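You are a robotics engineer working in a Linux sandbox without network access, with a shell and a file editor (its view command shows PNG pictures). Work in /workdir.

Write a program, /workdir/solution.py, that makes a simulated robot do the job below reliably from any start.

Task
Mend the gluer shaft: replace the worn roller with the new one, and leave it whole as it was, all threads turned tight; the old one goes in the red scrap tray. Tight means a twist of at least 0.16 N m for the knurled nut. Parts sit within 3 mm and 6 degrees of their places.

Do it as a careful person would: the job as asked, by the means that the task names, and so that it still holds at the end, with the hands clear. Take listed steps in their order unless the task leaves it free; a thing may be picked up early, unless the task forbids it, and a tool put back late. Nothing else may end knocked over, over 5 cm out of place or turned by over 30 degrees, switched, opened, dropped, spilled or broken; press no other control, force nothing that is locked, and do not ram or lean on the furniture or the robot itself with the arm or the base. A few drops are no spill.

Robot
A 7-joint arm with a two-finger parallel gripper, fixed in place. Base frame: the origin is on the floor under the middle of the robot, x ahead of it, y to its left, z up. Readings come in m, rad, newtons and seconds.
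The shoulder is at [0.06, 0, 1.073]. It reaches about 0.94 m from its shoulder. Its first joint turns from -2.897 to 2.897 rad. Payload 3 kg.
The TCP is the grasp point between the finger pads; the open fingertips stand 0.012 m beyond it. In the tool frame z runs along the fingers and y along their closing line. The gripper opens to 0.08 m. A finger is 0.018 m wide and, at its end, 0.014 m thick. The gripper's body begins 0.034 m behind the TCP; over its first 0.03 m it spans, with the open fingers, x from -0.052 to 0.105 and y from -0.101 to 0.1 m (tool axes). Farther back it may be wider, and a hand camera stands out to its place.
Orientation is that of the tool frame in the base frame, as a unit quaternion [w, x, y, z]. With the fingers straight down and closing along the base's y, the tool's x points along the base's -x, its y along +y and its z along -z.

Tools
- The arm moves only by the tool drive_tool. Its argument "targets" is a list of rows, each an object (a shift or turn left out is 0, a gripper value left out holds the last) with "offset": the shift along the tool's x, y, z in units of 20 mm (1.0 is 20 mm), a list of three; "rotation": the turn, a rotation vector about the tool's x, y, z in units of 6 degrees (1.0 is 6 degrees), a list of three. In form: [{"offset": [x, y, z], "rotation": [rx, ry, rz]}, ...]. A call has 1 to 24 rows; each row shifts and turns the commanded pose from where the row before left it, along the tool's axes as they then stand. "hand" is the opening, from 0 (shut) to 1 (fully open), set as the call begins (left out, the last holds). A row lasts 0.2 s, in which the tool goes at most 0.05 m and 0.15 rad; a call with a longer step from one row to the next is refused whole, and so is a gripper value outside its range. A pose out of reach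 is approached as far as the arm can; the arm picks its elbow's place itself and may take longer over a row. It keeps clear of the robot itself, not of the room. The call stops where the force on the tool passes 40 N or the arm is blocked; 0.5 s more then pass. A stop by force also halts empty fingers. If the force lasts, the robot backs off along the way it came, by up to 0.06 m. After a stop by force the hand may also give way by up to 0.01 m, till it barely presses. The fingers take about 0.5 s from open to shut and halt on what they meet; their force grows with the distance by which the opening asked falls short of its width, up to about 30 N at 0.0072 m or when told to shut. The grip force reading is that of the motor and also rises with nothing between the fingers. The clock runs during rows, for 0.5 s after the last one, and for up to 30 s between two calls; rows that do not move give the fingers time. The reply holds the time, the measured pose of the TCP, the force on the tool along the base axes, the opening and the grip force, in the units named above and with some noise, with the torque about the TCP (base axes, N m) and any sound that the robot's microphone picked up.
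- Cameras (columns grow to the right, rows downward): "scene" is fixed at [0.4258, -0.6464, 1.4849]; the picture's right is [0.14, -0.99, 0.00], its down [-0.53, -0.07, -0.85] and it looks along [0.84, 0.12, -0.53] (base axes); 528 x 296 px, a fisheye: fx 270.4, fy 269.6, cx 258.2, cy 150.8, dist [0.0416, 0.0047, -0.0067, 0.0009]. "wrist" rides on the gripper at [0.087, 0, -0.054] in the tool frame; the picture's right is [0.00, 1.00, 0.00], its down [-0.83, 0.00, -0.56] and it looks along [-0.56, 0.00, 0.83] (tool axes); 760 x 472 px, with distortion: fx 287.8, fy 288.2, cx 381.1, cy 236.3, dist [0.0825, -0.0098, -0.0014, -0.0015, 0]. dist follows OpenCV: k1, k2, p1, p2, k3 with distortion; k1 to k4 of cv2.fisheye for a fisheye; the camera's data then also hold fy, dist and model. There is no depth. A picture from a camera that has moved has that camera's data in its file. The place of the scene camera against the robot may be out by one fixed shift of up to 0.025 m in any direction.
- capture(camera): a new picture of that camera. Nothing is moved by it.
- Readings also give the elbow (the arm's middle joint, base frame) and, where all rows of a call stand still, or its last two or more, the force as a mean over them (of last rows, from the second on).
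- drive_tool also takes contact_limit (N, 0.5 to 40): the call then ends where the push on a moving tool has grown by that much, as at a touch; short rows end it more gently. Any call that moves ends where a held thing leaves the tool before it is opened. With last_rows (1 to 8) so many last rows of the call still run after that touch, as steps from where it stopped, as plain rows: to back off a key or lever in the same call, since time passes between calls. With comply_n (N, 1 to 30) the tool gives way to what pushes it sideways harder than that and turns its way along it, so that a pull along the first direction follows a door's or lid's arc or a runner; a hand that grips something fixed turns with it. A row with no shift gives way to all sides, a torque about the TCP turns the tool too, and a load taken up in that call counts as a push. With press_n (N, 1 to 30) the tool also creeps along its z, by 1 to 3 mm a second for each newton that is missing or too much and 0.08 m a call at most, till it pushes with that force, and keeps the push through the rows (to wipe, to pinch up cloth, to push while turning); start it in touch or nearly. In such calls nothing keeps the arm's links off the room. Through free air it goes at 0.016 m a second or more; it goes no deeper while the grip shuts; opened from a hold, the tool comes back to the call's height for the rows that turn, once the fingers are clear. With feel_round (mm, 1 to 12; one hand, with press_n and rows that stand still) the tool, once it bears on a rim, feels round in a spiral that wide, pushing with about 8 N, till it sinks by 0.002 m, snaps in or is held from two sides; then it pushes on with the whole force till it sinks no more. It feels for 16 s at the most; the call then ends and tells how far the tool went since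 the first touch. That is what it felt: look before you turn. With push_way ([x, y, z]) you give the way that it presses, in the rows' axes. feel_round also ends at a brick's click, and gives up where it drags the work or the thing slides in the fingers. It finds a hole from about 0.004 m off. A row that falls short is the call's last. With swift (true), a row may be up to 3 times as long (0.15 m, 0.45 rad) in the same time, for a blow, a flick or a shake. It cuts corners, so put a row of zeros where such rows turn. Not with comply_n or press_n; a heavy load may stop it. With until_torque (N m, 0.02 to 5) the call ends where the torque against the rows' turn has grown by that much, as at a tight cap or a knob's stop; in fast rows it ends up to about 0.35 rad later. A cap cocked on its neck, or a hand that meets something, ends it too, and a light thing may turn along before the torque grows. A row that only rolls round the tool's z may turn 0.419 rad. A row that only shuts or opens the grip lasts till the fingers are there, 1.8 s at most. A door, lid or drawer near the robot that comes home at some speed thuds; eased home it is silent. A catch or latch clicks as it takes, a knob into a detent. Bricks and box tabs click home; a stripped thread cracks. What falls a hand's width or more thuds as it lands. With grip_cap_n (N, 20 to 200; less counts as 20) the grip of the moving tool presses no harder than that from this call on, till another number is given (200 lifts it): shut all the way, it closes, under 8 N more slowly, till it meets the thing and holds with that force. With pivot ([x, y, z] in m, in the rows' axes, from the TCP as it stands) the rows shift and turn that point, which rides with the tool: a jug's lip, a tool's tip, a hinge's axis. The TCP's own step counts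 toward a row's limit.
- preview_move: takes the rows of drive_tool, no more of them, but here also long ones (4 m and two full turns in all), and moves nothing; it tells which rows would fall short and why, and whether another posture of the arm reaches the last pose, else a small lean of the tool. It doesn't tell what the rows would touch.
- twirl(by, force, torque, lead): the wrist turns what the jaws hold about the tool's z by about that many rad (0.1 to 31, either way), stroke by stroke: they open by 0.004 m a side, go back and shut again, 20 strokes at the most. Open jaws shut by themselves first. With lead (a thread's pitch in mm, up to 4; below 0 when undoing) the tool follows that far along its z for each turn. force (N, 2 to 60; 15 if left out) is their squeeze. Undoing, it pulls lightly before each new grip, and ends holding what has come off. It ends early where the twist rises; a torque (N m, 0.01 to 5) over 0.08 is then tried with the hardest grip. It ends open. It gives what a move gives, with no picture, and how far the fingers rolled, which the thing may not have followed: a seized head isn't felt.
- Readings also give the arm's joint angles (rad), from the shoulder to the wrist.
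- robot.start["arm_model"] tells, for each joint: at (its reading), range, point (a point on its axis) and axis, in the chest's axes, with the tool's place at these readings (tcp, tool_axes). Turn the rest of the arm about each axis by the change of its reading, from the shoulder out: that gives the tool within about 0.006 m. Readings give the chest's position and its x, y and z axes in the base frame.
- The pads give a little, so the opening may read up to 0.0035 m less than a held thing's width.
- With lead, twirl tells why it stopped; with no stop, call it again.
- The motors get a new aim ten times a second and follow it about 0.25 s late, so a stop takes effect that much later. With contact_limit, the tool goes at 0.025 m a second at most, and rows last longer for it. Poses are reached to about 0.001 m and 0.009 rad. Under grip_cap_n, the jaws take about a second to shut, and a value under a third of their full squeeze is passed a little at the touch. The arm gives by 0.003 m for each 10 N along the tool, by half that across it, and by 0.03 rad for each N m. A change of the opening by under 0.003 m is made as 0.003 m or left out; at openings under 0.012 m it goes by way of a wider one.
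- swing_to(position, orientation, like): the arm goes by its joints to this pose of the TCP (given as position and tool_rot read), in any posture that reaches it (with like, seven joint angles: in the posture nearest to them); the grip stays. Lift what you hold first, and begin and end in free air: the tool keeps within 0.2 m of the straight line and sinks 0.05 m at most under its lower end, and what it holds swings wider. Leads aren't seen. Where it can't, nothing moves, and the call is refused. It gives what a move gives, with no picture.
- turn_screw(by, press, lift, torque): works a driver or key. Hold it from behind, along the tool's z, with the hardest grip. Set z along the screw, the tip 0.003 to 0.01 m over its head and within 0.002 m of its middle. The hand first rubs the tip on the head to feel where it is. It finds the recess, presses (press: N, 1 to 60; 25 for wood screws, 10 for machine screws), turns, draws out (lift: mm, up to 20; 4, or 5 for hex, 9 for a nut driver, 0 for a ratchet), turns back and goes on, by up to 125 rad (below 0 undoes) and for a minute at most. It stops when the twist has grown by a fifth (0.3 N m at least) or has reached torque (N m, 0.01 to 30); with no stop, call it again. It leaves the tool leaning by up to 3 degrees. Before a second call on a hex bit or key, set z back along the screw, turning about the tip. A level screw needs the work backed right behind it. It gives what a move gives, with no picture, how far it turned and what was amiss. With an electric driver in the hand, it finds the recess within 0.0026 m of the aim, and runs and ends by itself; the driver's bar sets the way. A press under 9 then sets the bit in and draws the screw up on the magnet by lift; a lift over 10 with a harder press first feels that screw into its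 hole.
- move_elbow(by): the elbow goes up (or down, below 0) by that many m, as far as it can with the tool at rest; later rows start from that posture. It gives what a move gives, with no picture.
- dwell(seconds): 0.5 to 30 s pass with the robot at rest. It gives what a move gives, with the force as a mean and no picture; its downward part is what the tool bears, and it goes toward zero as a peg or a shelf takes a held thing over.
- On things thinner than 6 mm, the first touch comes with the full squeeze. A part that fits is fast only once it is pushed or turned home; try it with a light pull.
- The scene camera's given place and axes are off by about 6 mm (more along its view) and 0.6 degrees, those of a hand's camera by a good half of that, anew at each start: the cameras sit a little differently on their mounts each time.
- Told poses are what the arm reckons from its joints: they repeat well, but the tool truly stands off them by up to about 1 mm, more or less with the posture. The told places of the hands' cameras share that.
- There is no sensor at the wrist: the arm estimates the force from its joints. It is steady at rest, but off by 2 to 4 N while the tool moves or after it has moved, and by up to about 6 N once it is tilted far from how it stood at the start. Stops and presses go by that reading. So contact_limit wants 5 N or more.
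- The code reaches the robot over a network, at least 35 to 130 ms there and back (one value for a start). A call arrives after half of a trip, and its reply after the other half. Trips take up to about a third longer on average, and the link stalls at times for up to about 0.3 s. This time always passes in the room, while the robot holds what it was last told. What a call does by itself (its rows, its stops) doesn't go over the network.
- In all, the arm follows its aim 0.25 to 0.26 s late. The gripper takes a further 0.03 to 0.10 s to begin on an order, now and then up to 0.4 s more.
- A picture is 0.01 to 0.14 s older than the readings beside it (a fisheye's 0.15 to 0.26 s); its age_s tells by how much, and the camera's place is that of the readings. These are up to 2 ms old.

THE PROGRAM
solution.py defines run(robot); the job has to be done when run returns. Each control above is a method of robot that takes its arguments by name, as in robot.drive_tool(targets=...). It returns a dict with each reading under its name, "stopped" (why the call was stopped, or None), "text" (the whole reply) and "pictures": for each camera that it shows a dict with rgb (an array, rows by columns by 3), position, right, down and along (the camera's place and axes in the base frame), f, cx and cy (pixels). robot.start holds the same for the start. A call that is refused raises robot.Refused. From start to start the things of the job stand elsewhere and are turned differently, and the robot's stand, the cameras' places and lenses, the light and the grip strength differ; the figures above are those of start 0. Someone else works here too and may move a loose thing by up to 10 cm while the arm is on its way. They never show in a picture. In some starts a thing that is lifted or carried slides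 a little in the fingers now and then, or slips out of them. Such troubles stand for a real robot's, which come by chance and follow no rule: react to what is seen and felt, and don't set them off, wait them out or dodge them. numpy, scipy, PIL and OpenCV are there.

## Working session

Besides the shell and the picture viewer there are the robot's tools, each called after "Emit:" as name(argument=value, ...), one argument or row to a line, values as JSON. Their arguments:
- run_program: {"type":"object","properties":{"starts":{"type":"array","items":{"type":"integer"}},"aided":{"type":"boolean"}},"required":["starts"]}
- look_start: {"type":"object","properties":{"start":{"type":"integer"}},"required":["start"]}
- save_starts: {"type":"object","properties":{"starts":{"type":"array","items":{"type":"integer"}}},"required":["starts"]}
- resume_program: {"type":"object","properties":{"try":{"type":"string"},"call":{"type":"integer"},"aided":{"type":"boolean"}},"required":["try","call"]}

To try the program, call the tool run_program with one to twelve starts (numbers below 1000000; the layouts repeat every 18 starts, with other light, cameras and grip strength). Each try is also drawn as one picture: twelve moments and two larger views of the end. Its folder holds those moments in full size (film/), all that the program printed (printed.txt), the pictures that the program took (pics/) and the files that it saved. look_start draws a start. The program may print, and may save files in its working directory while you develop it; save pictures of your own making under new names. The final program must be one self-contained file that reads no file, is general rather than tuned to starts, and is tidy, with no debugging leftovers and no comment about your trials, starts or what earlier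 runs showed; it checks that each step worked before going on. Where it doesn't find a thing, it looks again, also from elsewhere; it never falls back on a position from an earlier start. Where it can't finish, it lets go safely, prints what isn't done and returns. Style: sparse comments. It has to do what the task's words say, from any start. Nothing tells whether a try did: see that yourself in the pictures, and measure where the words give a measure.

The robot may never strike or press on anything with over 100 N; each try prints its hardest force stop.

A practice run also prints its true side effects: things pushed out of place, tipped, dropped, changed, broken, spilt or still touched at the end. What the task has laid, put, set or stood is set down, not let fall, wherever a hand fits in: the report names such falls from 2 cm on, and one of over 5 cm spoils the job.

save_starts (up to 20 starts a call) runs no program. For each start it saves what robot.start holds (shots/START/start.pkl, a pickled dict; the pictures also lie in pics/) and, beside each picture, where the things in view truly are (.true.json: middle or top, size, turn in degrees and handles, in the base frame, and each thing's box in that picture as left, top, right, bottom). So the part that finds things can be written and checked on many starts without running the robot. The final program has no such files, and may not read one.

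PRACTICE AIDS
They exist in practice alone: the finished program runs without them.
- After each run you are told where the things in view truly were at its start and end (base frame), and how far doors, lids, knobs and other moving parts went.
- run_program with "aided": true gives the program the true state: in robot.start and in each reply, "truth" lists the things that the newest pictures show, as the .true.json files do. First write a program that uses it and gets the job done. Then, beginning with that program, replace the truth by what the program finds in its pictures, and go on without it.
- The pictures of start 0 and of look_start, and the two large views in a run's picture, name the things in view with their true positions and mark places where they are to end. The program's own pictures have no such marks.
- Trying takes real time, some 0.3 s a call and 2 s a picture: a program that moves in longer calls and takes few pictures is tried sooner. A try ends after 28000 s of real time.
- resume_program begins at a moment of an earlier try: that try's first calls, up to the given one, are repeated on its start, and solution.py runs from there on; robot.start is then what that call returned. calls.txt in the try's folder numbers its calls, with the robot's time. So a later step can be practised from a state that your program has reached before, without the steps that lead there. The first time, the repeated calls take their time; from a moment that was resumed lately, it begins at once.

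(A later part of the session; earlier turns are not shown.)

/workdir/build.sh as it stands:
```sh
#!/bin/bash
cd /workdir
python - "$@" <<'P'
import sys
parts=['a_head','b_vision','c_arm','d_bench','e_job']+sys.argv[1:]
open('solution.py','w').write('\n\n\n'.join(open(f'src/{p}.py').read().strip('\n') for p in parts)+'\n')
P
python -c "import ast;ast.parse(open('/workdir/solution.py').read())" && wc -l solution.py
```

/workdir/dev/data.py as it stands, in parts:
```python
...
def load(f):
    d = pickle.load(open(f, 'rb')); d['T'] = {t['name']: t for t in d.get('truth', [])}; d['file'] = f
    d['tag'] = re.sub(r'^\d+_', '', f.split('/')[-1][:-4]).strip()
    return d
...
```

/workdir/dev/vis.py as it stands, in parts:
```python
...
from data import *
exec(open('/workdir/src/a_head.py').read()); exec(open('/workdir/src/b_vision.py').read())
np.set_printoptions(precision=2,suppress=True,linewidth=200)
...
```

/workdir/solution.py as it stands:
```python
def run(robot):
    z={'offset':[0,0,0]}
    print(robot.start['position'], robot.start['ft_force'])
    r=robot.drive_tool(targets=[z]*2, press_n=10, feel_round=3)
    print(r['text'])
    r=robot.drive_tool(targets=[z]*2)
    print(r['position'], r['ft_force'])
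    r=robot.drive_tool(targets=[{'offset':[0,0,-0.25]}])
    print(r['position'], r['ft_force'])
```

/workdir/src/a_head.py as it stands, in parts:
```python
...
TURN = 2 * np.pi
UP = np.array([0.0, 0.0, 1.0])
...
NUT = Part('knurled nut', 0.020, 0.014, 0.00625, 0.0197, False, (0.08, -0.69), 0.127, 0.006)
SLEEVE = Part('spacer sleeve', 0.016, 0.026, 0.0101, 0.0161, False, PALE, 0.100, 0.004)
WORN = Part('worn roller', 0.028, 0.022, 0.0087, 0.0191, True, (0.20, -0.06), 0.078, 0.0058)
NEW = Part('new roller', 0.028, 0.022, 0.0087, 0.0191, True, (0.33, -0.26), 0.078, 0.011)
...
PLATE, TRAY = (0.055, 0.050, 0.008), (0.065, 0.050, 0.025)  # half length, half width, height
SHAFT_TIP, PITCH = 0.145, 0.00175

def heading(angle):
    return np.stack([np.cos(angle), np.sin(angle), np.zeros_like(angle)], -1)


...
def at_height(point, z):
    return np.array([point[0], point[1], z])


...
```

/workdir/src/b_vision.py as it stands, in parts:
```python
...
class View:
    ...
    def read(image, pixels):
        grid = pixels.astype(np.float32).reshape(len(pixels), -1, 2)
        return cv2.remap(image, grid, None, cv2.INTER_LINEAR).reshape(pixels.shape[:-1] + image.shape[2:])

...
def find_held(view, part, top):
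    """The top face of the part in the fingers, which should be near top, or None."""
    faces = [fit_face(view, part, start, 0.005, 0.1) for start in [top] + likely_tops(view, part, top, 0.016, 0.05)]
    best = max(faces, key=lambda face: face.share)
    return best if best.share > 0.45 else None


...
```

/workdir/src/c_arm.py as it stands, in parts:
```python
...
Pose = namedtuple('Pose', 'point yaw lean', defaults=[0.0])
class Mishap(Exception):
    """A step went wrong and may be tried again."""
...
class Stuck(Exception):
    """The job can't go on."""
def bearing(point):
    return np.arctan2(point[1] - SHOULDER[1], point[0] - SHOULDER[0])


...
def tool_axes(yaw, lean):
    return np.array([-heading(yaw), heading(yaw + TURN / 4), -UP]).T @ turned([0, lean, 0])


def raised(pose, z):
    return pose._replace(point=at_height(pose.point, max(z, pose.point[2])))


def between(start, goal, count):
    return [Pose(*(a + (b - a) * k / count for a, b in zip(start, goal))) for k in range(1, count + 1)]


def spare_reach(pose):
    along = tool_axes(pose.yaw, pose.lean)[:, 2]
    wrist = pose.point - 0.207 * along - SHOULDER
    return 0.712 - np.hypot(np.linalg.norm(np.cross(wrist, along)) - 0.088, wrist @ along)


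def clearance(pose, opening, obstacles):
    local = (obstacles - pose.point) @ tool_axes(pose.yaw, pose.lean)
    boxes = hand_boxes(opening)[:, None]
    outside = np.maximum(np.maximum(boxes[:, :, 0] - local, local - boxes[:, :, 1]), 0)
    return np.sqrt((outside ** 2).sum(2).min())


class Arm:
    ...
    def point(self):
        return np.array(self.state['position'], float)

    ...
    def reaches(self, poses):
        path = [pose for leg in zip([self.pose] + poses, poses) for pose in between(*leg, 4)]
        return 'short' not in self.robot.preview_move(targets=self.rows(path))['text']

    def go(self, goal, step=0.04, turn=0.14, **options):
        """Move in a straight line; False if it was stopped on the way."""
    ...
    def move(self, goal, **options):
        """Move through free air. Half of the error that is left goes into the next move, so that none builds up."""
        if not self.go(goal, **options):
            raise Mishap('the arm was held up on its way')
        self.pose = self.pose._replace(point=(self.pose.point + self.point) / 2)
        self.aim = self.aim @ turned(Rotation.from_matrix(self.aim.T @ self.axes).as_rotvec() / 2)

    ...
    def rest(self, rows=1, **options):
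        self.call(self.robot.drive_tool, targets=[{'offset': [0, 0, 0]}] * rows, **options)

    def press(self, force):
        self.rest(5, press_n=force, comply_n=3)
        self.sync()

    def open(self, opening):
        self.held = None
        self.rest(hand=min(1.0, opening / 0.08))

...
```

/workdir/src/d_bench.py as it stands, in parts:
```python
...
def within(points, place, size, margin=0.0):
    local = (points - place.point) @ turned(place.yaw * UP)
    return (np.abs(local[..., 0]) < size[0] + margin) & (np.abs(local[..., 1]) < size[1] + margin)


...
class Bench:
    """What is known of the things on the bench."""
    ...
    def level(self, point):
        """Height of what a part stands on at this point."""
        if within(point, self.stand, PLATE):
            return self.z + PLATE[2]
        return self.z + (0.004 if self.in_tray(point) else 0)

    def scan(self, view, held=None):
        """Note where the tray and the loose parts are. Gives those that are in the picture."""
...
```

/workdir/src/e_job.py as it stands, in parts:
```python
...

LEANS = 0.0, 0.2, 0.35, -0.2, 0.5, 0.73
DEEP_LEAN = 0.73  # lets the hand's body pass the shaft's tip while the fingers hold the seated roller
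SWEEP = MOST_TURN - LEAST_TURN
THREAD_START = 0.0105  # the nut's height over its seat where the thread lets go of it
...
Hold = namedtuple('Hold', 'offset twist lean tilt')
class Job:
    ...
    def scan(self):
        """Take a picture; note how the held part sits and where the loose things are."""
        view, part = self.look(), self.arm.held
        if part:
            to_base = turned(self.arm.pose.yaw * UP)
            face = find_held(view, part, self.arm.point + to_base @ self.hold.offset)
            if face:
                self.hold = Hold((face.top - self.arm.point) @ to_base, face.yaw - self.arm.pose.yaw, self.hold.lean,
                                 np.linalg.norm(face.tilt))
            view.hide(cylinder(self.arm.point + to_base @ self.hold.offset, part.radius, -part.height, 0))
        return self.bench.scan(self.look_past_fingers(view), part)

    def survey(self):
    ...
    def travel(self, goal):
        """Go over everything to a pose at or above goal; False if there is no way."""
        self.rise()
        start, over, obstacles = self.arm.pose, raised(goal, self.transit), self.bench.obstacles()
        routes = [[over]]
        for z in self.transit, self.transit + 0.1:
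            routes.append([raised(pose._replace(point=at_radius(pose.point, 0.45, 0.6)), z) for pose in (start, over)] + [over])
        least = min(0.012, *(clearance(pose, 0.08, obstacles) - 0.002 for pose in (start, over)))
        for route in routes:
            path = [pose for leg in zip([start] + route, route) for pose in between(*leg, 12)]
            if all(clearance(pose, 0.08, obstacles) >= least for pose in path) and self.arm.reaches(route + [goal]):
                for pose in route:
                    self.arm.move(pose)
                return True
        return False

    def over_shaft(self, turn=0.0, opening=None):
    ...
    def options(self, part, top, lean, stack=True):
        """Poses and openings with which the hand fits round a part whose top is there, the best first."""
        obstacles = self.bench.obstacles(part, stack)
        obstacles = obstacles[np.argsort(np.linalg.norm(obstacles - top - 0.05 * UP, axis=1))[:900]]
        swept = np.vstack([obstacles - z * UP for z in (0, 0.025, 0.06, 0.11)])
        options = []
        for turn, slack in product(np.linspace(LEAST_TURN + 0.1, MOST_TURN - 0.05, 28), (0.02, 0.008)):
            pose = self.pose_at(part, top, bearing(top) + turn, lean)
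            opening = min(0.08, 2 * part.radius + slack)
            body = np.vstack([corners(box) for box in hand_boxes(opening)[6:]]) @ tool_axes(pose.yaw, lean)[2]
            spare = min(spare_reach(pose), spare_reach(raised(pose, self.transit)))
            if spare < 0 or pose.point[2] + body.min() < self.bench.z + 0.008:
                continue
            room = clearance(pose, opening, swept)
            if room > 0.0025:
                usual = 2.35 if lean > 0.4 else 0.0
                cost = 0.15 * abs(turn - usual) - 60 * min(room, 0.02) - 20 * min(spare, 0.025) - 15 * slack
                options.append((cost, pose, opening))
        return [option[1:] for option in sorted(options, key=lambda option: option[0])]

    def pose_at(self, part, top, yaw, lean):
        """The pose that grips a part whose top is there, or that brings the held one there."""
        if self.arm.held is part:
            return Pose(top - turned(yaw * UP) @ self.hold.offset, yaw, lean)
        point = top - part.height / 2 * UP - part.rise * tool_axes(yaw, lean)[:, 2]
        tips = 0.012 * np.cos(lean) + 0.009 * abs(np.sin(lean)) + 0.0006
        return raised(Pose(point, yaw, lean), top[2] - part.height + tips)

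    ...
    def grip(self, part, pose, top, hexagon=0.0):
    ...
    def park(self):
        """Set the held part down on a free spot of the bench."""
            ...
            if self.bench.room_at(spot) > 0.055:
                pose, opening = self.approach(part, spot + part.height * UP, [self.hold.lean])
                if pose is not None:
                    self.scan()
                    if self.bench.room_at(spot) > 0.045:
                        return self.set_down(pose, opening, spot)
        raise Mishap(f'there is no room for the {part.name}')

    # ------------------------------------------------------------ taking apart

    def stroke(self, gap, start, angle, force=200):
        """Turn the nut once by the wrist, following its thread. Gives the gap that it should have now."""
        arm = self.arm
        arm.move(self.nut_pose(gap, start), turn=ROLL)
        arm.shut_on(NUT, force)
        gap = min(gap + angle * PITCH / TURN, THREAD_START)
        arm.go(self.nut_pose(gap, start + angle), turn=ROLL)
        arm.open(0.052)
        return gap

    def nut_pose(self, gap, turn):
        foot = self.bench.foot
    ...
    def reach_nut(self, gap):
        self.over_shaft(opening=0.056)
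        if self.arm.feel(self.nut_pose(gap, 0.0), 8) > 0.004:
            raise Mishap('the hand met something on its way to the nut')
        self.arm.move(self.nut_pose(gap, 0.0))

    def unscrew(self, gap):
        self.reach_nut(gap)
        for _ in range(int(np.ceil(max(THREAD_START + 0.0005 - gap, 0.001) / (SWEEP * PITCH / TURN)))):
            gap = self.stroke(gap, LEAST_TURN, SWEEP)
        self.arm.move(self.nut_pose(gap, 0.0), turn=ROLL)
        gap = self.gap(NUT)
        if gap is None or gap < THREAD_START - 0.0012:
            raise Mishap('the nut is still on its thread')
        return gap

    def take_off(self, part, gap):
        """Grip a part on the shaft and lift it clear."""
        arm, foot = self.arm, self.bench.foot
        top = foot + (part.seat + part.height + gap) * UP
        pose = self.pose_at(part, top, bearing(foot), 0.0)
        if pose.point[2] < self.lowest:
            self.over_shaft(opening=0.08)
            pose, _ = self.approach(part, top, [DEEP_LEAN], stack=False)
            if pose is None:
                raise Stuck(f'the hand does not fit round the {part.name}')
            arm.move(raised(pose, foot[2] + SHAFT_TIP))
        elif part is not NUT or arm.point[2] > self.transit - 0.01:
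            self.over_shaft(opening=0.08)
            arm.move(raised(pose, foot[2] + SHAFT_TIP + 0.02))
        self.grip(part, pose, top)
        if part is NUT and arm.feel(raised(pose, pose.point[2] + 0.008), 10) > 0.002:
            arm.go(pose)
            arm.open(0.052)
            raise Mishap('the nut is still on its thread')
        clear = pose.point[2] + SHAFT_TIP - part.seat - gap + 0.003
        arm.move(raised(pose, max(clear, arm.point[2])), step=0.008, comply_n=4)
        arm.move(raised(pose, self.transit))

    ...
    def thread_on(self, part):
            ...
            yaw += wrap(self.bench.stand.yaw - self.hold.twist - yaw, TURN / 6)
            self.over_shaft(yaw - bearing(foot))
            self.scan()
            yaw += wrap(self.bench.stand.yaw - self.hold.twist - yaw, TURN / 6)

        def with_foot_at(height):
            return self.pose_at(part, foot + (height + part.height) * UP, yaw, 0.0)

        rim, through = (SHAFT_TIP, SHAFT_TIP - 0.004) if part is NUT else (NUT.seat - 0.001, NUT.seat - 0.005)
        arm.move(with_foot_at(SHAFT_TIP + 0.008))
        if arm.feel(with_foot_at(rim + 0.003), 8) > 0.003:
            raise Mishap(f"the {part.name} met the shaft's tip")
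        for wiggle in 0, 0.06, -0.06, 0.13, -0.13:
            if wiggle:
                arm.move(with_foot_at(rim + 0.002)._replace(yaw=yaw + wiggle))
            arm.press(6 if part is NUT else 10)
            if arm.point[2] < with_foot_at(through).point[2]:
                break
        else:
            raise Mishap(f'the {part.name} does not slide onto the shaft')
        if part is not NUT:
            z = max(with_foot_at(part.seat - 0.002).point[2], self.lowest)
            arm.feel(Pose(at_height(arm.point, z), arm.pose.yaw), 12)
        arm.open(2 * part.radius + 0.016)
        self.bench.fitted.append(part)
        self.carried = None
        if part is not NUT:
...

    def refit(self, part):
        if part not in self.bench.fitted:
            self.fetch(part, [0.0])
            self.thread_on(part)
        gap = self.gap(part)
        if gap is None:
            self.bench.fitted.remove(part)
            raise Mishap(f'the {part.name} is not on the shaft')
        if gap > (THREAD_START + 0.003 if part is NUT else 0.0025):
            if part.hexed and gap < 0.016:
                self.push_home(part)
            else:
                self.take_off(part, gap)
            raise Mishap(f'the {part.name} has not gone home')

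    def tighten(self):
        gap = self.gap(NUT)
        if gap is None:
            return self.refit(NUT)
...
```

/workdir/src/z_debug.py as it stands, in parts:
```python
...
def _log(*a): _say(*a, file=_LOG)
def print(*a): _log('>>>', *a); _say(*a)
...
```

```bash
cd /workdir; cp -r src src_bak_016; python - <<'P'
import re
def sub(path, old, new, n=1):
    s=open(path).read(); assert s.count(old)==n, (old, s.count(old)); open(path,'w').write(s.replace(old,new))
A,C,E='src/a_head.py','src/c_arm.py','src/e_job.py'
sub(A,"SHAFT_TIP, PITCH = 0.145, 0.00175","SHAFT_TIP, HEXAGON_TOP, PITCH = 0.145, 0.1235, 0.00175")
sub(C,"""    def press(self, force):
        self.rest(5, press_n=force, comply_n=3)
""","""    def press(self, force, **options):
        self.rest(5, press_n=force, **options)
""")
sub(E,"""        rim, through = (SHAFT_TIP, SHAFT_TIP - 0.004) if part is NUT else (NUT.seat - 0.001, NUT.seat - 0.005)
""","""        def slides_on(**options):
            arm.press(6 if part is NUT else 10, **options)
            return arm.point[2] < with_foot_at(rim - 0.004).point[2]

        rim = SHAFT_TIP if part is NUT else HEXAGON_TOP
""")
sub(E,"""        for wiggle in 0, 0.06, -0.06, 0.13, -0.13:
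            if wiggle:
                arm.move(with_foot_at(rim + 0.002)._replace(yaw=yaw + wiggle))
            arm.press(6 if part is NUT else 10)
            if arm.point[2] < with_foot_at(through).point[2]:
                break
""","""        for wiggle in 0, 0.07, -0.07:
            if wiggle:
                arm.go(with_foot_at(rim + 0.004)._replace(yaw=arm.pose.yaw))
                arm.go(with_foot_at(rim + 0.004)._replace(yaw=yaw + wiggle))
            if slides_on(comply_n=3) or slides_on(feel_round=3):
                break
""")
sub(E,"""        least = min(0.012, *(clearance(pose, 0.08, obstacles) - 0.002 for pose in (start, over)))
        for route in routes:
            path = [pose for leg in zip([start] + route, route) for pose in between(*leg, 12)]
            if all(clearance(pose, 0.08, obstacles) >= least for pose in path) and self.arm.reaches(route + [goal]):
""","""
        def margins(poses):
            return np.min([(clearance(pose, 0.08, obstacles), spare_reach(pose)) for pose in poses], 0)

        least = np.minimum(margins([start, over]) - 0.002, 0.012)
        for route in routes:
            path = [pose for leg in zip([start] + route, route) for pose in between(*leg, 12)]
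            if all(margins(path) >= least) and self.arm.reaches(route + [goal]):
""")
# lifting off, turning over
sub(E,"""        self.grip(part, pose, top)
        if part is NUT and arm.feel""","""        self.lift_off(part, pose, top)

    def lift_off(self, part, pose, top):
        arm = self.arm
        self.grip(part, pose, top)
        if part is NUT and arm.feel""")
sub(E,"""            arm.open(0.052)
            raise Mishap('the nut is still on its thread')
        clear = pose.point[2] + SHAFT_TIP - part.seat - gap + 0.003
""","""            arm.open(0.052)
            raise Mishap('the nut is still on its thread')
        clear = pose.point[2] + self.bench.z + SHAFT_TIP + 0.003 - (top[2] - part.height)
""")
sub(E,"""    def refit(self, part):
""","""    def turn_nut_over(self, gap):
        \"\"\"Take the nut off from the side, with level fingers, and tip it onto its other face.\"\"\"
        foot, obstacles = self.bench.foot, self.bench.obstacles(stack=False)
        top = foot + (NUT.seat + NUT.height + gap) * UP
        poses = [self.pose_at(NUT, top, bearing(foot) + turn, -TURN / 4) for turn in (1.3, -1.3, 1.6, -1.6, 0.9, -0.9)]
        self.over_shaft(opening=0.06)
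        for pose in poses:
            above = raised(pose, self.transit + 0.08)
            if clearance(pose, 0.06, obstacles) > 0.008 and self.travel(above) and self.arm.reaches([pose]):
                self.arm.move(raised(pose, foot[2] + SHAFT_TIP + 0.015))
                self.lift_off(NUT, pose, top)
                self.arm.move(above)
                return self.tip_over()
        raise Stuck('the nut cannot be turned over')

    def refit(self, part):
""")
sub(E,"""            raise Mishap(f'the {part.name} has not gone home')
""","""            raise Mishap(f'the {part.name} has not gone home')
        if part is NUT and gap < THREAD_START / 2:
            self.turn_nut_over(gap)
            raise Mishap('the nut did not catch the thread that way up')
""")
sub(E,"""        gap = self.gap(NUT)
        if gap is None:
            return self.refit(NUT)
        self.reach_nut(gap)
""","""        gap = self.gap(NUT)
        if gap is None:
            self.refit(NUT)
            gap = THREAD_START
        self.reach_nut(gap)
""")
sub(E,"""    # ------------------------------------------------------------ taking apart
""","""    def tip_over(self):
        \"\"\"Set the held part down with the hand leaning so far that it settles on another face.\"\"\"
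        part = self.arm.held
        depth = part.radius * np.cos(STEEP_LEAN) + part.height / 2 * np.sin(STEEP_LEAN)
        self.hold = Hold(0.005 * tool_axes(0.0, STEEP_LEAN)[:, 2] + (part.height - depth) * UP, 0.0, STEEP_LEAN, np.inf)
        self.park()

    # ------------------------------------------------------------ taking apart
""")
sub(E,"""SWEEP = MOST""","""STEEP_LEAN = 0.9
SWEEP = MOST""")
sub(E,"""            face = find_held(view, part, self.arm.point + to_base @ self.hold.offset)
""","""            face = self.hold.tilt < 1 and find_held(view, part, self.arm.point + to_base @ self.hold.offset)
""")
P
cat > src/z_resume_nut.py <<'P'
_ji = Job.__init__
def _ji2(self, robot):
    _ji(self, robot)
    def pre():
        self.arm.open(0.07); self.arm.move(raised(self.arm.pose, 0.96)); self.survey(); self.bench.fitted = [NEW, SLEEVE, NUT]
    self.todo = [('pre', pre)] + self.todo[6:]
Job.__init__ = _ji2
P
./build.sh z_debug z_resume_nut
```

```text
1335 solution.py
```

Emit:
resume_program(
  try="016_start17",
  call=247,
  aided=true,
)

```text
start 17: the program ran to its end; ended at 503 s after 117 calls; force stops 0; side effects: none; picture: runs/018_start17/film.png
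truly, at the start (base frame, m): shaft collar middle [0.548, 0.548, 0.776], turned -45.0 degrees; belt roller middle [0.548, 0.548, 0.793], turned -45.0 degrees; short spacer sleeve middle [0.548, 0.548, 0.811], turned -45.0 degrees; new roller middle [0.609, 0.351, 0.751], turned -162.0 degrees; knurled nut middle [0.548, 0.548, 0.874], turned -45.0 degrees; worn roller middle [0.548, 0.548, 0.829], turned -45.0 degrees; red scrap tray top [0.735, 0.481, 0.744], turned -45.0 degrees
truly, at the end (base frame, m): belt roller middle [0.548, 0.548, 0.793], turned -45.0 degrees; new roller middle [0.548, 0.548, 0.829], turned -165.0 degrees; long spacer sleeve middle [0.549, 0.549, 0.853], turned -45.0 degrees; knurled nut middle [0.502, 0.534, 0.757], turned 4.0 degrees; worn roller middle [0.736, 0.482, 0.755], turned 124.0 degrees; red scrap tray top [0.736, 0.481, 0.744], turned -45.0 degrees; scrap tray middle [0.736, 0.481, 0.752], turned -45.0 degrees; leaflet middle [0.727, 0.722, 0.873], turned -45.0 degrees
Trying again: the nut did not catch the thread that way up.
Trying again: the knurled nut slipped out of the fingers.
Trying again: the hand does not fit round the knurled nut.
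Trying again: the hand does not fit round the knurled nut.
Trying again: the hand does not fit round the knurled nut.
Trying again: the hand does not fit round the knurled nut.
Trying again: the hand does not fit round the knurled nut.
Trying again: the hand does not fit round the knurled nut.
Trying again: the hand does not fit round the knurled nut.
Trying again: the hand does not fit round the knurled nut.
Stopped: the hand does not fit round the knurled nut. Not done: put back the nut, tighten the nut, check the scrap tray.
```

```bash
cd /workdir; grep -v "find_tray\|worn roller" runs/018_start17/log.txt | sed -n 28,95p | cut -c1-250
```

```text
#23 SHOT 7 refit.gap.look
      find_on_shaft knurled nut gap 0.22 true [0.548, 0.548, 0.873] 154.0 (0.1s)
#24 394.4 refit.turn_nut_over.over_shaft.open.rest n=1 {'hand': 0.75} p=[0.5484, 0.5487, 0.9298] F=[-0.6, 0.1, -0.4] Tz=0.24 w=0.06 g=0.1 q3=0.033  
#26 398.1 refit.turn_nut_over.travel n=15  p=[0.5514, 0.5445, 1.0098] F=[7.0, 3.3, 1.1] Tz=0.64 w=0.06 g=0.0 q3=1.309  
#28 399.3 refit.turn_nut_over n=3  p=[0.5516, 0.5434, 0.9] F=[5.8, 2.4, 1.5] Tz=0.6 w=0.06 g=0.0 q3=1.176  
#29 402.3 refit.turn_nut_over.lift_off.grip.feel n=12 {'contact_limit': 8} p=[0.5516, 0.543, 0.8772] F=[5.8, 2.5, 0.0] Tz=0.59 w=0.06 g=0.1 q3=1.115  
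#30 403.8 refit.turn_nut_over.lift_off.grip.shut_on.rest n=1 {'hand': 0.0, 'grip_cap_n': 200} p=[0.5517, 0.543, 0.8776] F=[6.1, 2.8, -0.1] Tz=0.63 w=0.0394 g=30.7 q3=1.115  
#31 405.3 refit.turn_nut_over.lift_off.feel n=5 {'contact_limit': 10} p=[0.5514, 0.5432, 0.8863] F=[6.2, 2.5, -1.1] Tz=0.5 w=0.0394 g=31.1 q3=1.122  
#32 406.3 refit.turn_nut_over.lift_off n=2 {'comply_n': 4} p=[0.5512, 0.5434, 0.8981] F=[5.5, 2.0, -1.2] Tz=0.42 w=0.0394 g=30.3 q3=1.131  
#33 407.1 refit.turn_nut_over.lift_off n=1  p=[0.5517, 0.5433, 0.93] F=[6.2, 3.5, -1.6] Tz=0.47 w=0.0394 g=30.7 q3=1.157  
#34 408.0 refit.turn_nut_over n=2  p=[0.5506, 0.5432, 1.0101] F=[7.1, 3.4, -0.8] Tz=0.68 w=0.0394 g=31.0 q3=1.23  
#36 412.8 refit.turn_nut_over.tip_over.park._ap.approach.travel n=20  p=[0.3694, 0.5846, 0.9306] F=[0.4, -1.0, -4.7] Tz=0.17 w=0.0394 g=31.1 q3=0.48  
      approach knurled nut [0.3722 0.5859 0.754 ] turn 2.35 lean 0.9 open 0.06 room 0.0869 spare 0.191
#37 SHOT 8 refit.turn_nut_over.tip_over.park.scan.look
#38 414.5 refit.turn_nut_over.tip_over.park.set_down n=4  p=[0.369, 0.5854, 0.7936] F=[0.6, -2.1, -5.3] Tz=0.33 w=0.0394 g=31.1 q3=0.394  
#39 418.6 refit.turn_nut_over.tip_over.park.set_down.feel n=18 {'contact_limit': 6} p=[0.3689, 0.5855, 0.76] F=[2.1, -1.1, -4.9] Tz=0.29 w=0.0394 g=31.2 q3=0.374  
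#40 419.6 refit.turn_nut_over.tip_over.park.set_down.open.rest n=1 {'hand': 0.75} p=[0.3686, 0.5845, 0.7601] F=[2.3, -0.8, -4.2] Tz=0.29 w=0.0605 g=0.1 q3=0.375  
#41 421.4 refit.turn_nut_over.tip_over.park.set_down.rise n=6  p=[0.3683, 0.5845, 0.9303] F=[1.2, -1.4, -3.8] Tz=0.28 w=0.0605 g=0.0 q3=0.485  
#42 SHOT 9 refit.turn_nut_over.tip_over.park.set_down.scan.look
      find_standing knurled nut [0.3718 0.5866 0.754 ] share 0.46 err [-2.2  1.6 -0. ] yaw 0.0 truetilt 0 (0.1s)
>>> Trying again: the nut did not catch the thread that way up.
#43 423.9 recover.rest n=8  p=[0.368, 0.5849, 0.9305] F=[1.0, -1.4, -3.8] Tz=0.26 w=0.0605 g=0.1 q3=0.485  
#44 424.8 recover.open.rest n=1 {'hand': 0.8562500000000001} p=[0.368, 0.5849, 0.9305] F=[1.0, -1.5, -3.7] Tz=0.27 w=0.0685 g=0.0 q3=0.485  
#46 429.4 refit.fetch.pick._ap.approach.travel n=18  p=[0.3725, 0.587, 0.9305] F=[-0.8, 0.2, -1.4] Tz=0.1 w=0.0685 g=0.1 q3=0.529  
      approach knurled nut [0.3718 0.5866 0.754 ] turn 0.02 lean 0.0 open 0.06 room 0.0399 spare 0.125
#47 SHOT 10 refit.fetch.pick.scan.look
      find_standing knurled nut [0.3736 0.5857 0.754 ] share 0.73 err [-0.4  0.7 -0. ] yaw 0.0 truetilt 0 (0.2s)
#48 431.1 refit.fetch.pick n=4 {'hand': 0.75} p=[0.3733, 0.5854, 0.7935] F=[-0.1, 1.3, -0.8] Tz=0.09 w=0.0605 g=0.0 q3=0.419  
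#49 SHOT 11 refit.fetch.pick.scan.look
      find_standing knurled nut [0.3731 0.5847 0.7551] share 0.89 err [-0.9 -0.3  1.1] yaw 0.0 truetilt 0 (0.2s)
#50 436.1 refit.fetch.pick.grip.feel n=21 {'contact_limit': 8} p=[0.3728, 0.5857, 0.7524] F=[0.5, 0.4, -1.0] Tz=0.22 w=0.0605 g=0.2 q3=0.382  
#51 438.0 refit.fetch.pick.grip.shut_on.rest n=1 {'hand': 0.0, 'grip_cap_n': 200} p=[0.3729, 0.5858, 0.7525] F=[0.4, 0.5, -1.0] Tz=0.21 w=0.0394 g=30.8 q3=0.382  
#52 439.9 refit.fetch.pick.rise n=6  p=[0.3731, 0.5858, 0.9306] F=[0.3, 1.0, -3.1] Tz=0.05 w=0.0394 g=31.0 q3=0.511  
#54 441.5 refit.thread_on.over_shaft.travel n=5  p=[0.5339, 0.5524, 0.9296] F=[-0.4, 0.6, -0.7] Tz=0.3 w=0.0 g=22.6 q3=0.396 STOP stopped in row 5: the held thing left the tool; the commanded pose is  ['heard: thud']
>>> Trying again: the knurled nut slipped out of the fingers.
#55 443.6 recover.rest n=8  p=[0.5339, 0.5523, 0.9295] F=[-0.4, 0.4, -0.8] Tz=0.17 w=0.0 g=22.9 q3=0.396  
#56 444.6 recover.open.rest n=1 {'hand': 0.1} p=[0.5339, 0.5523, 0.9294] F=[-0.5, 0.4, -0.8] Tz=0.17 w=0.008 g=0.0 q3=0.396  
#58 445.5 recover.gap.over_shaft.travel n=1  p=[0.5483, 0.5487, 0.9299] F=[0.1, 0.5, -0.9] Tz=0.28 w=0.008 g=0.1 q3=0.387  
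#59 446.9 recover.gap.over_shaft.square n=0  p=[0.5483, 0.548, 0.9301] F=[-0.1, 0.8, -0.8] Tz=0.04 w=0.008 g=0.1 q3=0.017  
#60 448.0 recover.gap.over_shaft.open.rest n=1 {'hand': 1.0} p=[0.5482, 0.5482, 0.9302] F=[-0.2, 0.8, -1.0] Tz=0.04 w=0.08 g=0.1 q3=0.017  
#61 SHOT 12 recover.gap.look
      find_on_shaft knurled nut gap None true [0.502, 0.534, 0.757] 4.0 (0.0s)
#62 SHOT 13 recover.gap.look
      find_on_shaft knurled nut gap None true [0.502, 0.534, 0.757] 4.0 (0.0s)
#64 451.2 recover.gap.over_shaft.travel n=12  p=[0.5482, 0.5484, 0.9303] F=[0.5, -0.1, -0.4] Tz=0.24 w=0.08 g=0.0 q3=0.307  
#65 SHOT 14 recover.gap.look
      find_on_shaft knurled nut gap None true [0.502, 0.534, 0.757] 4.0 (0.0s)
#66 452.1 refit.fetch.pick.search.open.rest n=1 {'hand': 1.0} p=[0.5485, 0.5483, 0.9303] F=[0.3, 0.1, -0.8] Tz=0.27 w=0.08 g=0.0 q3=0.307  
#68 455.1 refit.fetch.pick.search.travel n=12  p=[0.5082, 0.5034, 0.9903] F=[0.4, -0.2, -1.8] Tz=0.08 w=0.08 g=0.0 q3=0.086  
#69 SHOT 15 refit.fetch.pick.search.scan.look
      find_standing knurled nut [0.5038 0.5384 0.754 ] share 0.64 err [  1.8   4.4 -10. ] yaw -0.0 truetilt 0 (0.3s)
      find_standing knurled nut [0.5022 0.5358 0.762 ] share 0.59 err [ 0.2  1.8 -2. ] yaw -0.0 truetilt 0 (0.2s)
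      approach knurled nut [0.5022 0.5358 0.762 ] None
#70 457.3 refit.fetch.pick.search.open.rest n=1 {'hand': 1.0} p=[0.5082, 0.5035, 0.9902] F=[0.4, -0.1, -1.6] Tz=0.07 w=0.08 g=0.0 q3=0.086  
#72 458.4 refit.fetch.pick.search.travel n=2  p=[0.464, 0.4896, 0.9895] F=[1.3, 1.0, -1.3] Tz=0.0 w=0.08 g=0.0 q3=0.106  
#73 SHOT 16 refit.fetch.pick.search.scan.look
      find_standing knurled nut [0.5059 0.5389 0.754 ] share 0.61 err [  3.9   4.9 -10. ] yaw -0.0 truetilt 0 (0.3s)
      find_standing knurled nut [0.5032 0.5359 0.762 ] share 0.61 err [ 1.2  1.9 -2. ] yaw -0.0 truetilt 0 (0.2s)
>>> Trying again: the hand does not fit round the knurled nut.
#74 461.4 recover.rest n=8  p=[0.4642, 0.4896, 0.9899] F=[1.3, 1.2, -1.0] Tz=-0.03 w=0.08 g=0.1 q3=0.108  
#75 462.1 recover.open.rest n=1 {'hand': 1.0} p=[0.4642, 0.4896, 0.9899] F=[1.3, 1.1, -1.0] Tz=-0.03 w=0.08 g=0.1 q3=0.108  
      approach knurled nut [0.5032 0.5359 0.762 ] None
#76 463.6 refit.fetch.pick.search.open.rest n=1 {'hand': 1.0} p=[0.4642, 0.4896, 0.9899] F=[1.3, 1.1, -0.9] Tz=-0.03 w=0.08 g=0.0 q3=0.108  
#78 464.4 refit.fetch.pick.search.travel n=1  p=[0.4655, 0.4902, 0.9901] F=[0.9, 0.5, -1.3] Tz=0.03 w=0.08 g=0.1 q3=0.108  
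#79 SHOT 17 refit.fetch.pick.search.scan.look
      find_standing knurled nut [0.5053 0.5386 0.754 ] share 0.61 err [  3.3   4.6 -10. ] yaw -0.0 truetilt 0 (0.3s)
      find_standing knurled nut [0.5027 0.5356 0.762 ] share 0.62 err [ 0.7  1.6 -2. ] yaw -0.0 truetilt 0 (0.2s)
>>> Trying again: the hand does not fit round the knurled nut.
```

View /workdir/runs/018_start17/film.png

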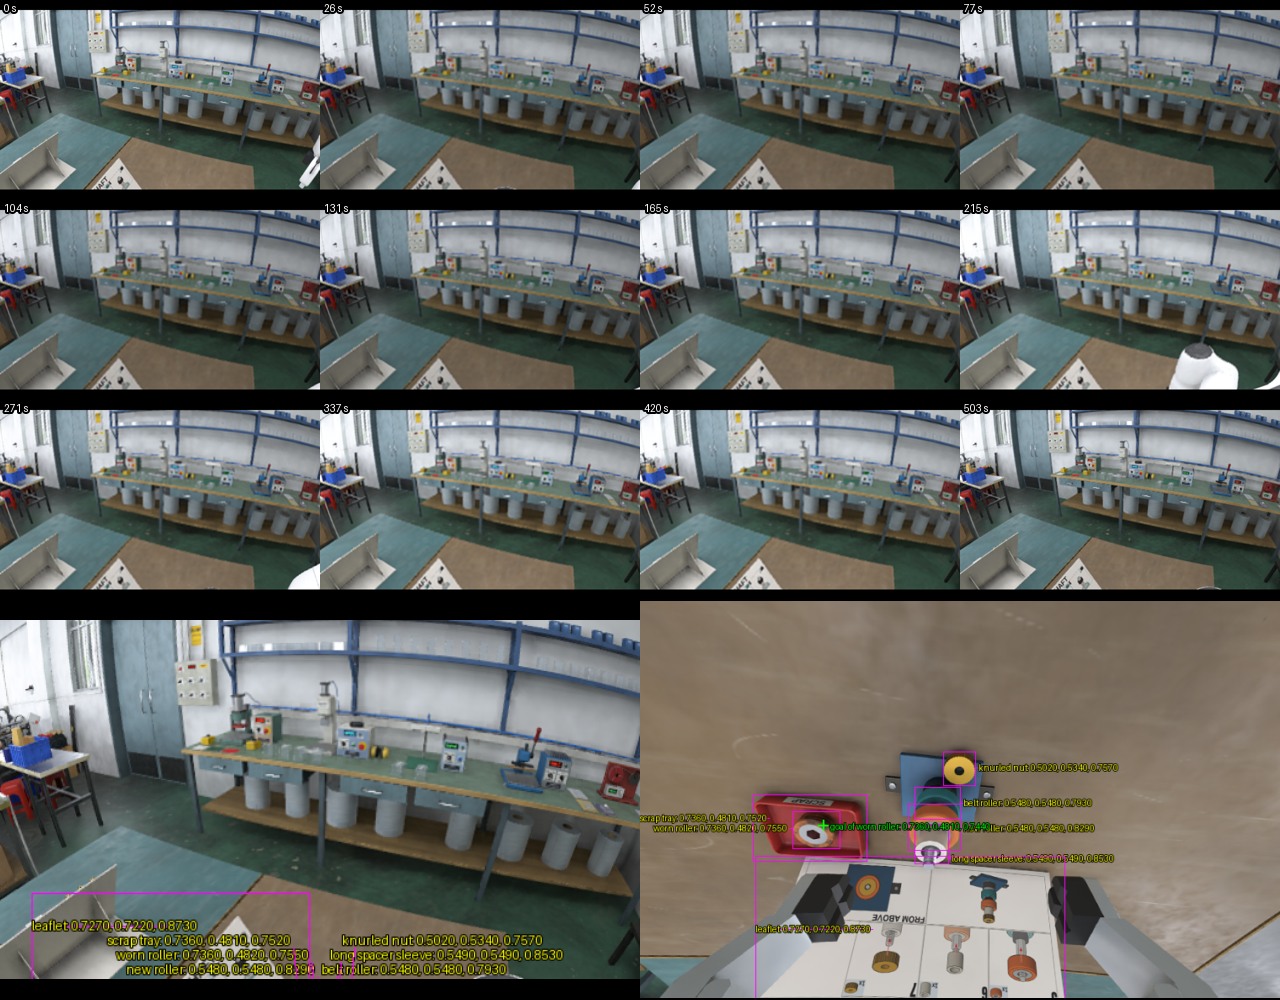

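```bash
cd /workdir; grep -l "held thing left" runs/*/log.txt runs/*/printed.txt 2>/dev/null | tr '\n' ' '; echo; for f in runs/01[5-8]*/log.txt; do grep -H -B1 "slipped out" $f | grep -v ">>>" | grep -v "^--" | sed -E 's/ F=.*STOP/ /' | cut -c1-170; done; grep -h -i "slip\|left the tool" runs/01[0-4]*/printed.txt | cut -c1-200 | head -20; cat dev/data.py | head -40
```

```text
runs/016_start1/log.txt runs/016_start10/log.txt runs/016_start17/log.txt runs/018_start17/log.txt 
runs/016_start1/log.txt-#161 249.5 refit.fetch.pick.rise n=6  p=[0.3192, 0.3972, 0.8531]  stopped in row 4: the held thing left the tool; the commanded pose is  
runs/016_start1/log.txt-#176 267.6 refit.fetch.pick.rise n=6  p=[0.3145, 0.4018, 0.8457]  stopped in row 4: the held thing left the tool; the commanded pose is  
runs/016_start10/log.txt-#131 195.1 scrap.park.set_down n=4  p=[0.3472, 0.3772, 0.837]  stopped in row 3: the held thing left the tool; the commanded pose is  ['heard: th
runs/016_start10/log.txt-#186 269.1 refit.fetch.pick.rise n=6  p=[0.2601, 0.6543, 0.8594]  stopped in row 4: the held thing left the tool; the commanded pose is  
runs/016_start17/log.txt-#137 225.9 refit.fetch.pick.rise n=6  p=[0.6089, 0.3509, 0.8626]  stopped in row 4: the held thing left the tool; the commanded pose is  
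runs/016_start17/log.txt-#152 244.9 refit.fetch.pick.rise n=6  p=[0.6011, 0.3559, 0.8769]  stopped in row 5: the held thing left the tool; the commanded pose is  
runs/016_start17/log.txt-#225 339.4 refit.fetch.pick.rise n=6  p=[0.372, 0.5875, 0.9313]  stopped in row 6: the held thing left the tool; the commanded pose is  ['heard: 
runs/018_start17/log.txt-#54 441.5 refit.thread_on.over_shaft.travel n=5  p=[0.5339, 0.5524, 0.9296]  stopped in row 5: the held thing left the tool; the commanded pose i
import pickle, glob, re, numpy as np
def runs(pat='runs/01[34]_start*'):
    return sorted(glob.glob('/workdir/' + pat))
def load(f):
    d = pickle.load(open(f, 'rb')); d['T'] = {t['name']: t for t in d.get('truth', [])}; d['file'] = f
    d['tag'] = re.sub(r'^\d+_', '', f.split('/')[-1][:-4]).strip()
    return d
def shots(run, *tags):
    out = [load(f) for f in sorted(glob.glob(run + '/*.pkl')) if not tags or re.sub(r'^\d+_', '', f.split('/')[-1][:-4]).strip().startswith(tags)]
    return out
```

```bash
cd /workdir; ./build.sh; ls shots | tr '\n' ' '; ls shots/3 shots/3/pics; cat > dev/layouts.py <<'P'
import json, glob, numpy as np
for s in range(18):
    T={}
    for f in glob.glob(f'/workdir/shots/{s}/**/*.true.json', recursive=True):
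        d=json.load(open(f)); d=d if isinstance(d,list) else d.get('things',d)
        for t in d: T[t['name']]=t
    def g(n):
        t=T.get(n); return t and ((t.get('centre') or t.get('middle') or t.get('top'))[:2], t.get('yaw', t.get('turn')))
    b=g('belt roller') or g('knurled nut')
    print(s, b, b and round(float(np.hypot(b[0][0]-.06,b[0][1])),3), g('scrap tray'), g('leaflet'), g('new roller'))
P
python dev/layouts.py
```

```text
1254 solution.py
0 1 10 11 12 13 14 15 16 17 2 3 4 5 6 7 8 9 shots/3:
pics
start.pkl

shots/3/pics:
000_scene.json
000_scene.png
000_scene.true.json
000_wrist.json
000_wrist.png
000_wrist.true.json
0 ([0.689, 0.336], -45.0) 0.713 None None ([0.773, 0.122], 125.0)
1 ([0.3, 0.575], 0.0) 0.623 None None ([0.49, 0.444], -101.0)
2 ([0.675, 0.05], -90.0) 0.617 ([0.76, -0.13], -90.0) None ([0.601, -0.075], -86.0)
3 ([0.725, 0.0], -90.0) 0.665 None None ([0.578, -0.173], 67.0)
4 ([0.0, 0.575], 0.0) 0.578 ([0.155, 0.551], -114.0) None ([0.023, 0.492], 96.0)
5 ([0.15, 0.725], 0.0) 0.731 ([0.247, 0.629], 69.0) None ([0.303, 0.766], 139.0)
6 ([0.477, 0.548], -45.0) 0.689 None None ([0.584, 0.374], -58.0)
7 ([0.583, 0.583], -45.0) 0.783 None None ([0.555, 0.485], -30.0)
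8 ([0.477, 0.548], -45.0) 0.689 None None ([0.457, 0.417], -82.0)
9 ([0.625, 0.25], -90.0) 0.618 None None ([0.6, -0.032], -168.0)
10 ([0.407, 0.548], -45.0) 0.649 None None ([0.575, 0.588], 100.0)
11 ([0.477, 0.477], -45.0) 0.634 None None ([0.343, 0.436], -72.0)
12 ([0.689, 0.336], -45.0) 0.713 None None ([0.799, 0.161], 114.0)
13 ([0.725, 0.0], -90.0) 0.665 None None ([0.614, -0.088], -39.0)
14 ([0.675, 0.4], -90.0) 0.734 None None ([0.611, 0.222], 144.0)
15 ([0.477, 0.548], -45.0) 0.689 None None ([0.481, 0.413], -90.0)
16 ([0.194, 0.689], -45.0) 0.702 ([0.325, 0.48], 47.0) None ([0.283, 0.622], 31.0)
17 ([0.548, 0.548], -45.0) 0.734 None None ([0.609, 0.351], -162.0)
```

```bash
cd /workdir; grep -h "find_card" runs/016*/log.txt | cut -c1-140; cat > dev/fmap.py <<'P'
import sys; sys.path.insert(0,'/workdir')
from solution import *
import solution as S
class A: held=None
def job(foot, yaw, fitted):
    j=Job.__new__(Job); j.arm=A(); foot=np.array([*foot,0.74])
    j.bench=Bench(Place(foot,yaw), Place(foot+0.2*heading(yaw+TURN/4), yaw+TURN/4), []); j.bench.fitted=fitted
    j.transit=0.93; return j
leans=[0,.2,.35,-.2,-.35,.5,.73,.9,1.0]; names='0abnmcdef'
for foot,yaw in (((.548,.548),-np.pi/4),((.3,.575),0.)):
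  for part,fitted in ((NUT,[NEW,SLEEVE]),(SLEEVE,[NEW]),(NEW,[])):
    j=job(foot,yaw,fitted); print(foot,part.name,'  (columns: direction from the robot side, 15 deg steps)')
    for r in np.array([0.021,0.028,0.035,0.045,0.06,0.08])+part.radius:
        row=''
        for a in np.arange(12)*np.pi/12:
            p=j.bench.foot+r*heading(bearing(j.bench.foot)+np.pi+a); top=at_height(p,j.bench.level(p)+part.height)
            row+=next((n for l,n in zip(leans,names) if j.options(part,top,l)),'.')
        print(f'  {r:.3f}',row)
P
time python dev/fmap.py
```

```text
      find_card Place(point=array([0.9322, 0.4458, 0.74  ]), yaw=np.float64(0.6599999999999999)) (0.6s)
      find_card Place(point=array([0.3862, 0.76  , 0.7396]), yaw=np.float64(1.6199999999999999)) (0.6s)
      find_card Place(point=array([0.5496, 0.7498, 0.739 ]), yaw=np.float64(0.8099999999999999)) (0.5s)
      find_card Place(point=array([0.8953, 0.4521, 0.7397]), yaw=np.float64(0.6)) (0.5s)
      find_card Place(point=array([0.6318, 0.6911, 0.7399]), yaw=np.float64(0.78)) (0.5s)
      find_card Place(point=array([0.1407, 0.9218, 0.7397]), yaw=np.float64(1.3499999999999999)) (0.6s)
(0.548, 0.548) knurled nut   (columns: direction from the robot side, 15 deg steps)
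  0.041 ............
  0.048 ef..f.e.f...
  0.055 ..e.ee.f....
  0.065 emmm.e..mm..
  0.080 nnnnnnnn....
  0.100 000000000.a.
(0.548, 0.548) spacer sleeve   (columns: direction from the robot side, 15 deg steps)
  0.037 f...........
  0.044 ef...fe.....
  0.051 ...feeeee...
  0.061 e..mm...m...
  0.076 nnnn.nn.....
  0.096 000000000...
(0.548, 0.548) new roller   (columns: direction from the robot side, 15 deg steps)
  0.049 mmmmmmmmmm..
  0.056 nnnnnn.nnn..
  0.063 nnnannnnba..
  0.073 nnb0nnnnb...
  0.088 000000000...
  0.108 00000000aaa.
(0.3, 0.575) knurled nut   (columns: direction from the robot side, 15 deg steps)
  0.041 .....f......
  0.048 .f...ff.e...
  0.055 ....eeeeeeee
  0.065 m...mm.ee.mm
  0.080 nnnnnnnnn.nn
  0.100 000000000000
(0.3, 0.575) spacer sleeve   (columns: direction from the robot side, 15 deg steps)
  0.037 ............
  0.044 .......e....
  0.051 ....eeeee...
  0.061 ....mm....mm
  0.076 nnnnnndnn.nn
  0.096 000000000000
(0.3, 0.575) new roller   (columns: direction from the robot side, 15 deg steps)
  0.049 mmmmmmmmmmmm
  0.056 nnmnnnnmnnnn
  0.063 nnnnnannnnaa
  0.073 nnnnnbnnnnab
  0.088 000000000000
  0.108 000000000000
real	6m9.862s
user	4m12.808s
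sys	1m51.886s
```

```bash
cd /workdir; python - <<'P'
def sub(path, old, new, n=1):
    s=open(path).read(); assert s.count(old)==n, (old, s.count(old)); open(path,'w').write(s.replace(old,new))
A,C,D,E='src/a_head.py','src/c_arm.py','src/d_bench.py','src/e_job.py'
sub(D,"            return self.z + PLATE[2]\n","            return self.z + 0.01\n")
sub(E,"""        obstacles = self.bench.obstacles(part, stack)
        obstacles = obstacles[np.argsort""","""        obstacles, level = self.bench.obstacles(part, stack), self.bench.level(top)
        obstacles = obstacles[obstacles[:, 2] > level]
        obstacles = obstacles[np.argsort""")
sub(E,"body.min() < self.bench.z + 0.008:","body.min() < max(self.bench.z + 0.008, level + 0.003):")
P
./build.sh; export MALLOC_TRIM_THRESHOLD_=1000000000 MALLOC_MMAP_THRESHOLD_=1000000000; sed -i 's/,(NEW,\[\]))/)/; s/0.06,0.08\]/0.06]/' dev/fmap.py; time python dev/fmap.py
```

```text
1255 solution.py
(0.548, 0.548) knurled nut   (columns: direction from the robot side, 15 deg steps)
  0.041 ............
  0.048 ee...ee.....
  0.055 ..eeeeeee...
  0.065 emmm.e..mm..
  0.080 nnnnnnnn....
(0.548, 0.548) spacer sleeve   (columns: direction from the robot side, 15 deg steps)
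  0.037 ............
  0.044 ............
  0.051 .ee.eeee....
  0.061 e..mm...e...
  0.076 nnnn.nn.....
(0.3, 0.575) knurled nut   (columns: direction from the robot side, 15 deg steps)
  0.041 ............
  0.048 ee...eeee...
  0.055 ....eeeeeee.
  0.065 m...mm.ee.bm
  0.080 nnnnnnnnn.nn
(0.3, 0.575) spacer sleeve   (columns: direction from the robot side, 15 deg steps)
  0.037 ............
  0.044 ............
  0.051 e...eeeeee..
  0.061 ....mm....mm
  0.076 nnnnnndnn.nn
real	2m37.747s
user	2m36.741s
sys	0m0.130s
```

```bash
cd /workdir; python - <<'P'
def sub(path, old, new, n=1):
    s=open(path).read(); assert s.count(old)==n, (old, s.count(old)); open(path,'w').write(s.replace(old,new))
A,C,D,E='src/a_head.py','src/c_arm.py','src/d_bench.py','src/e_job.py'
sub(E,"""        obstacles, level = self.bench.obstacles(part, stack), self.bench.level(top)
        obstacles = obstacles[obstacles[:, 2] > level]
""","""        obstacles = self.bench.obstacles(part, stack)
        obstacles = obstacles[obstacles[:, 2] > self.bench.level(top)]
""")
sub(E,"body.min() < max(self.bench.z + 0.008, level + 0.003):","body.min() < self.bench.z + 0.005:")
sub(E,"LEANS = 0.0, 0.2, 0.35, -0.2, 0.5, 0.73","LEANS = 0.0, 0.2, 0.35, -0.2, 0.5, 0.73, -0.35, 0.9, -0.5, 1.0")
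sub(E,"            if room > 0.0025:","            if room > 0.002:")
P
./build.sh; export MALLOC_TRIM_THRESHOLD_=1000000000 MALLOC_MMAP_THRESHOLD_=1000000000; sed -i "s/^leans=.*/leans=LEANS; names='0abncdmeMf'/" dev/fmap.py; time python dev/fmap.py
```

```text
1255 solution.py
(0.548, 0.548) knurled nut   (columns: direction from the robot side, 15 deg steps)
  0.041 fff.ffff....
  0.048 eeMMMeeMf...
  0.055 ..eeeeeee...
  0.065 mmmd.me.mm..
  0.080 nannnnnn....
(0.548, 0.548) spacer sleeve   (columns: direction from the robot side, 15 deg steps)
  0.037 ff...ff.....
  0.044 fff.ffff....
  0.051 .eeMeeee....
  0.061 e..dd...eM..
  0.076 nnnn.nnm....
(0.3, 0.575) knurled nut   (columns: direction from the robot side, 15 deg steps)
  0.041 fff.ffffff..
  0.048 eeMMMeeeeeMM
  0.055 ....eeeeeeee
  0.065 mm.mmd.ee.bm
  0.080 nnnnnnnnnnnn
(0.3, 0.575) spacer sleeve   (columns: direction from the robot side, 15 deg steps)
  0.037 ff...ffff...
  0.044 fff.ffffff..
  0.051 e..MeeeeeeMM
  0.061 ....dm....dm
  0.076 nnnnnndnn.nn
real	2m23.138s
user	2m22.942s
sys	0m0.102s
```

```bash
cd /workdir; python - <<'P'
def sub(path, old, new, n=1):
    s=open(path).read(); assert s.count(old)==n, (old, s.count(old)); open(path,'w').write(s.replace(old,new))
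A,C,D,E='src/a_head.py','src/c_arm.py','src/d_bench.py','src/e_job.py'
sub(D,"""        if within(point, self.stand, PLATE):
""","""        if within(point, self.stand, PLATE, 0.012):
""")
P
cat > src/z_lay.py <<'P'
def _lay(self, part, grip_lean, turn, release):
    arm, foot = self.arm, self.bench.foot
    gap = self.gap(part)
    if part is NUT: gap = self.unscrew(gap)
    top = foot + (part.seat + part.height + gap) * UP
    pose = self.pose_at(part, top, bearing(foot) + turn, grip_lean)
    self.over_shaft(opening=0.08)
    assert self.travel(raised(pose, self.transit + 0.08))
    arm.move(raised(pose, foot[2] + SHAFT_TIP + 0.015))
    self.lift_off(part, pose, top)
    arm.move(raised(pose, self.transit + 0.08))
    self.hold = Hold((part.height - part.radius - 0.005) * UP, 0.0, release, np.inf)
    s = self.search; self.search = lambda *a: None
    self.park(); self.search = s
    _log('LAID', part.name, arm.pose.yaw, arm.point)
    _LAID.append(arm.point)
_LAID = []
def _tour(self):
    self.arm.open(0.08)
    for p in _LAID:
        for z, back, turn in (0.25, 0.06, 0), (0.25, 0.06, 1.6), (0.19, 0, 0.5), (0.065, 0, 0.5):
            point = at_height(p - back * heading(bearing(p) + turn), self.bench.z + z)
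            if z < 0.1: self.arm.move(self.arm.pose._replace(point=point))
            elif not self.travel(Pose(point, bearing(p) + turn)): continue
            self.scan()
_ji = Job.__init__
def _ji2(self, robot):
    _ji(self, robot)
    self.todo = self.todo[:1] + [('a', lambda: _lay(self, NUT, -1.57, 1.3, 0.0)), ('b', lambda: _lay(self, SLEEVE, 1.1, 2.3, -0.3)),
        ('c', lambda: _lay(self, WORN, 1.15, 2.0, -0.35)), ('d', lambda: _tour(self))]
Job.__init__ = _ji2
P
./build.sh z_debug z_lay
```

```text
1360 solution.py
```

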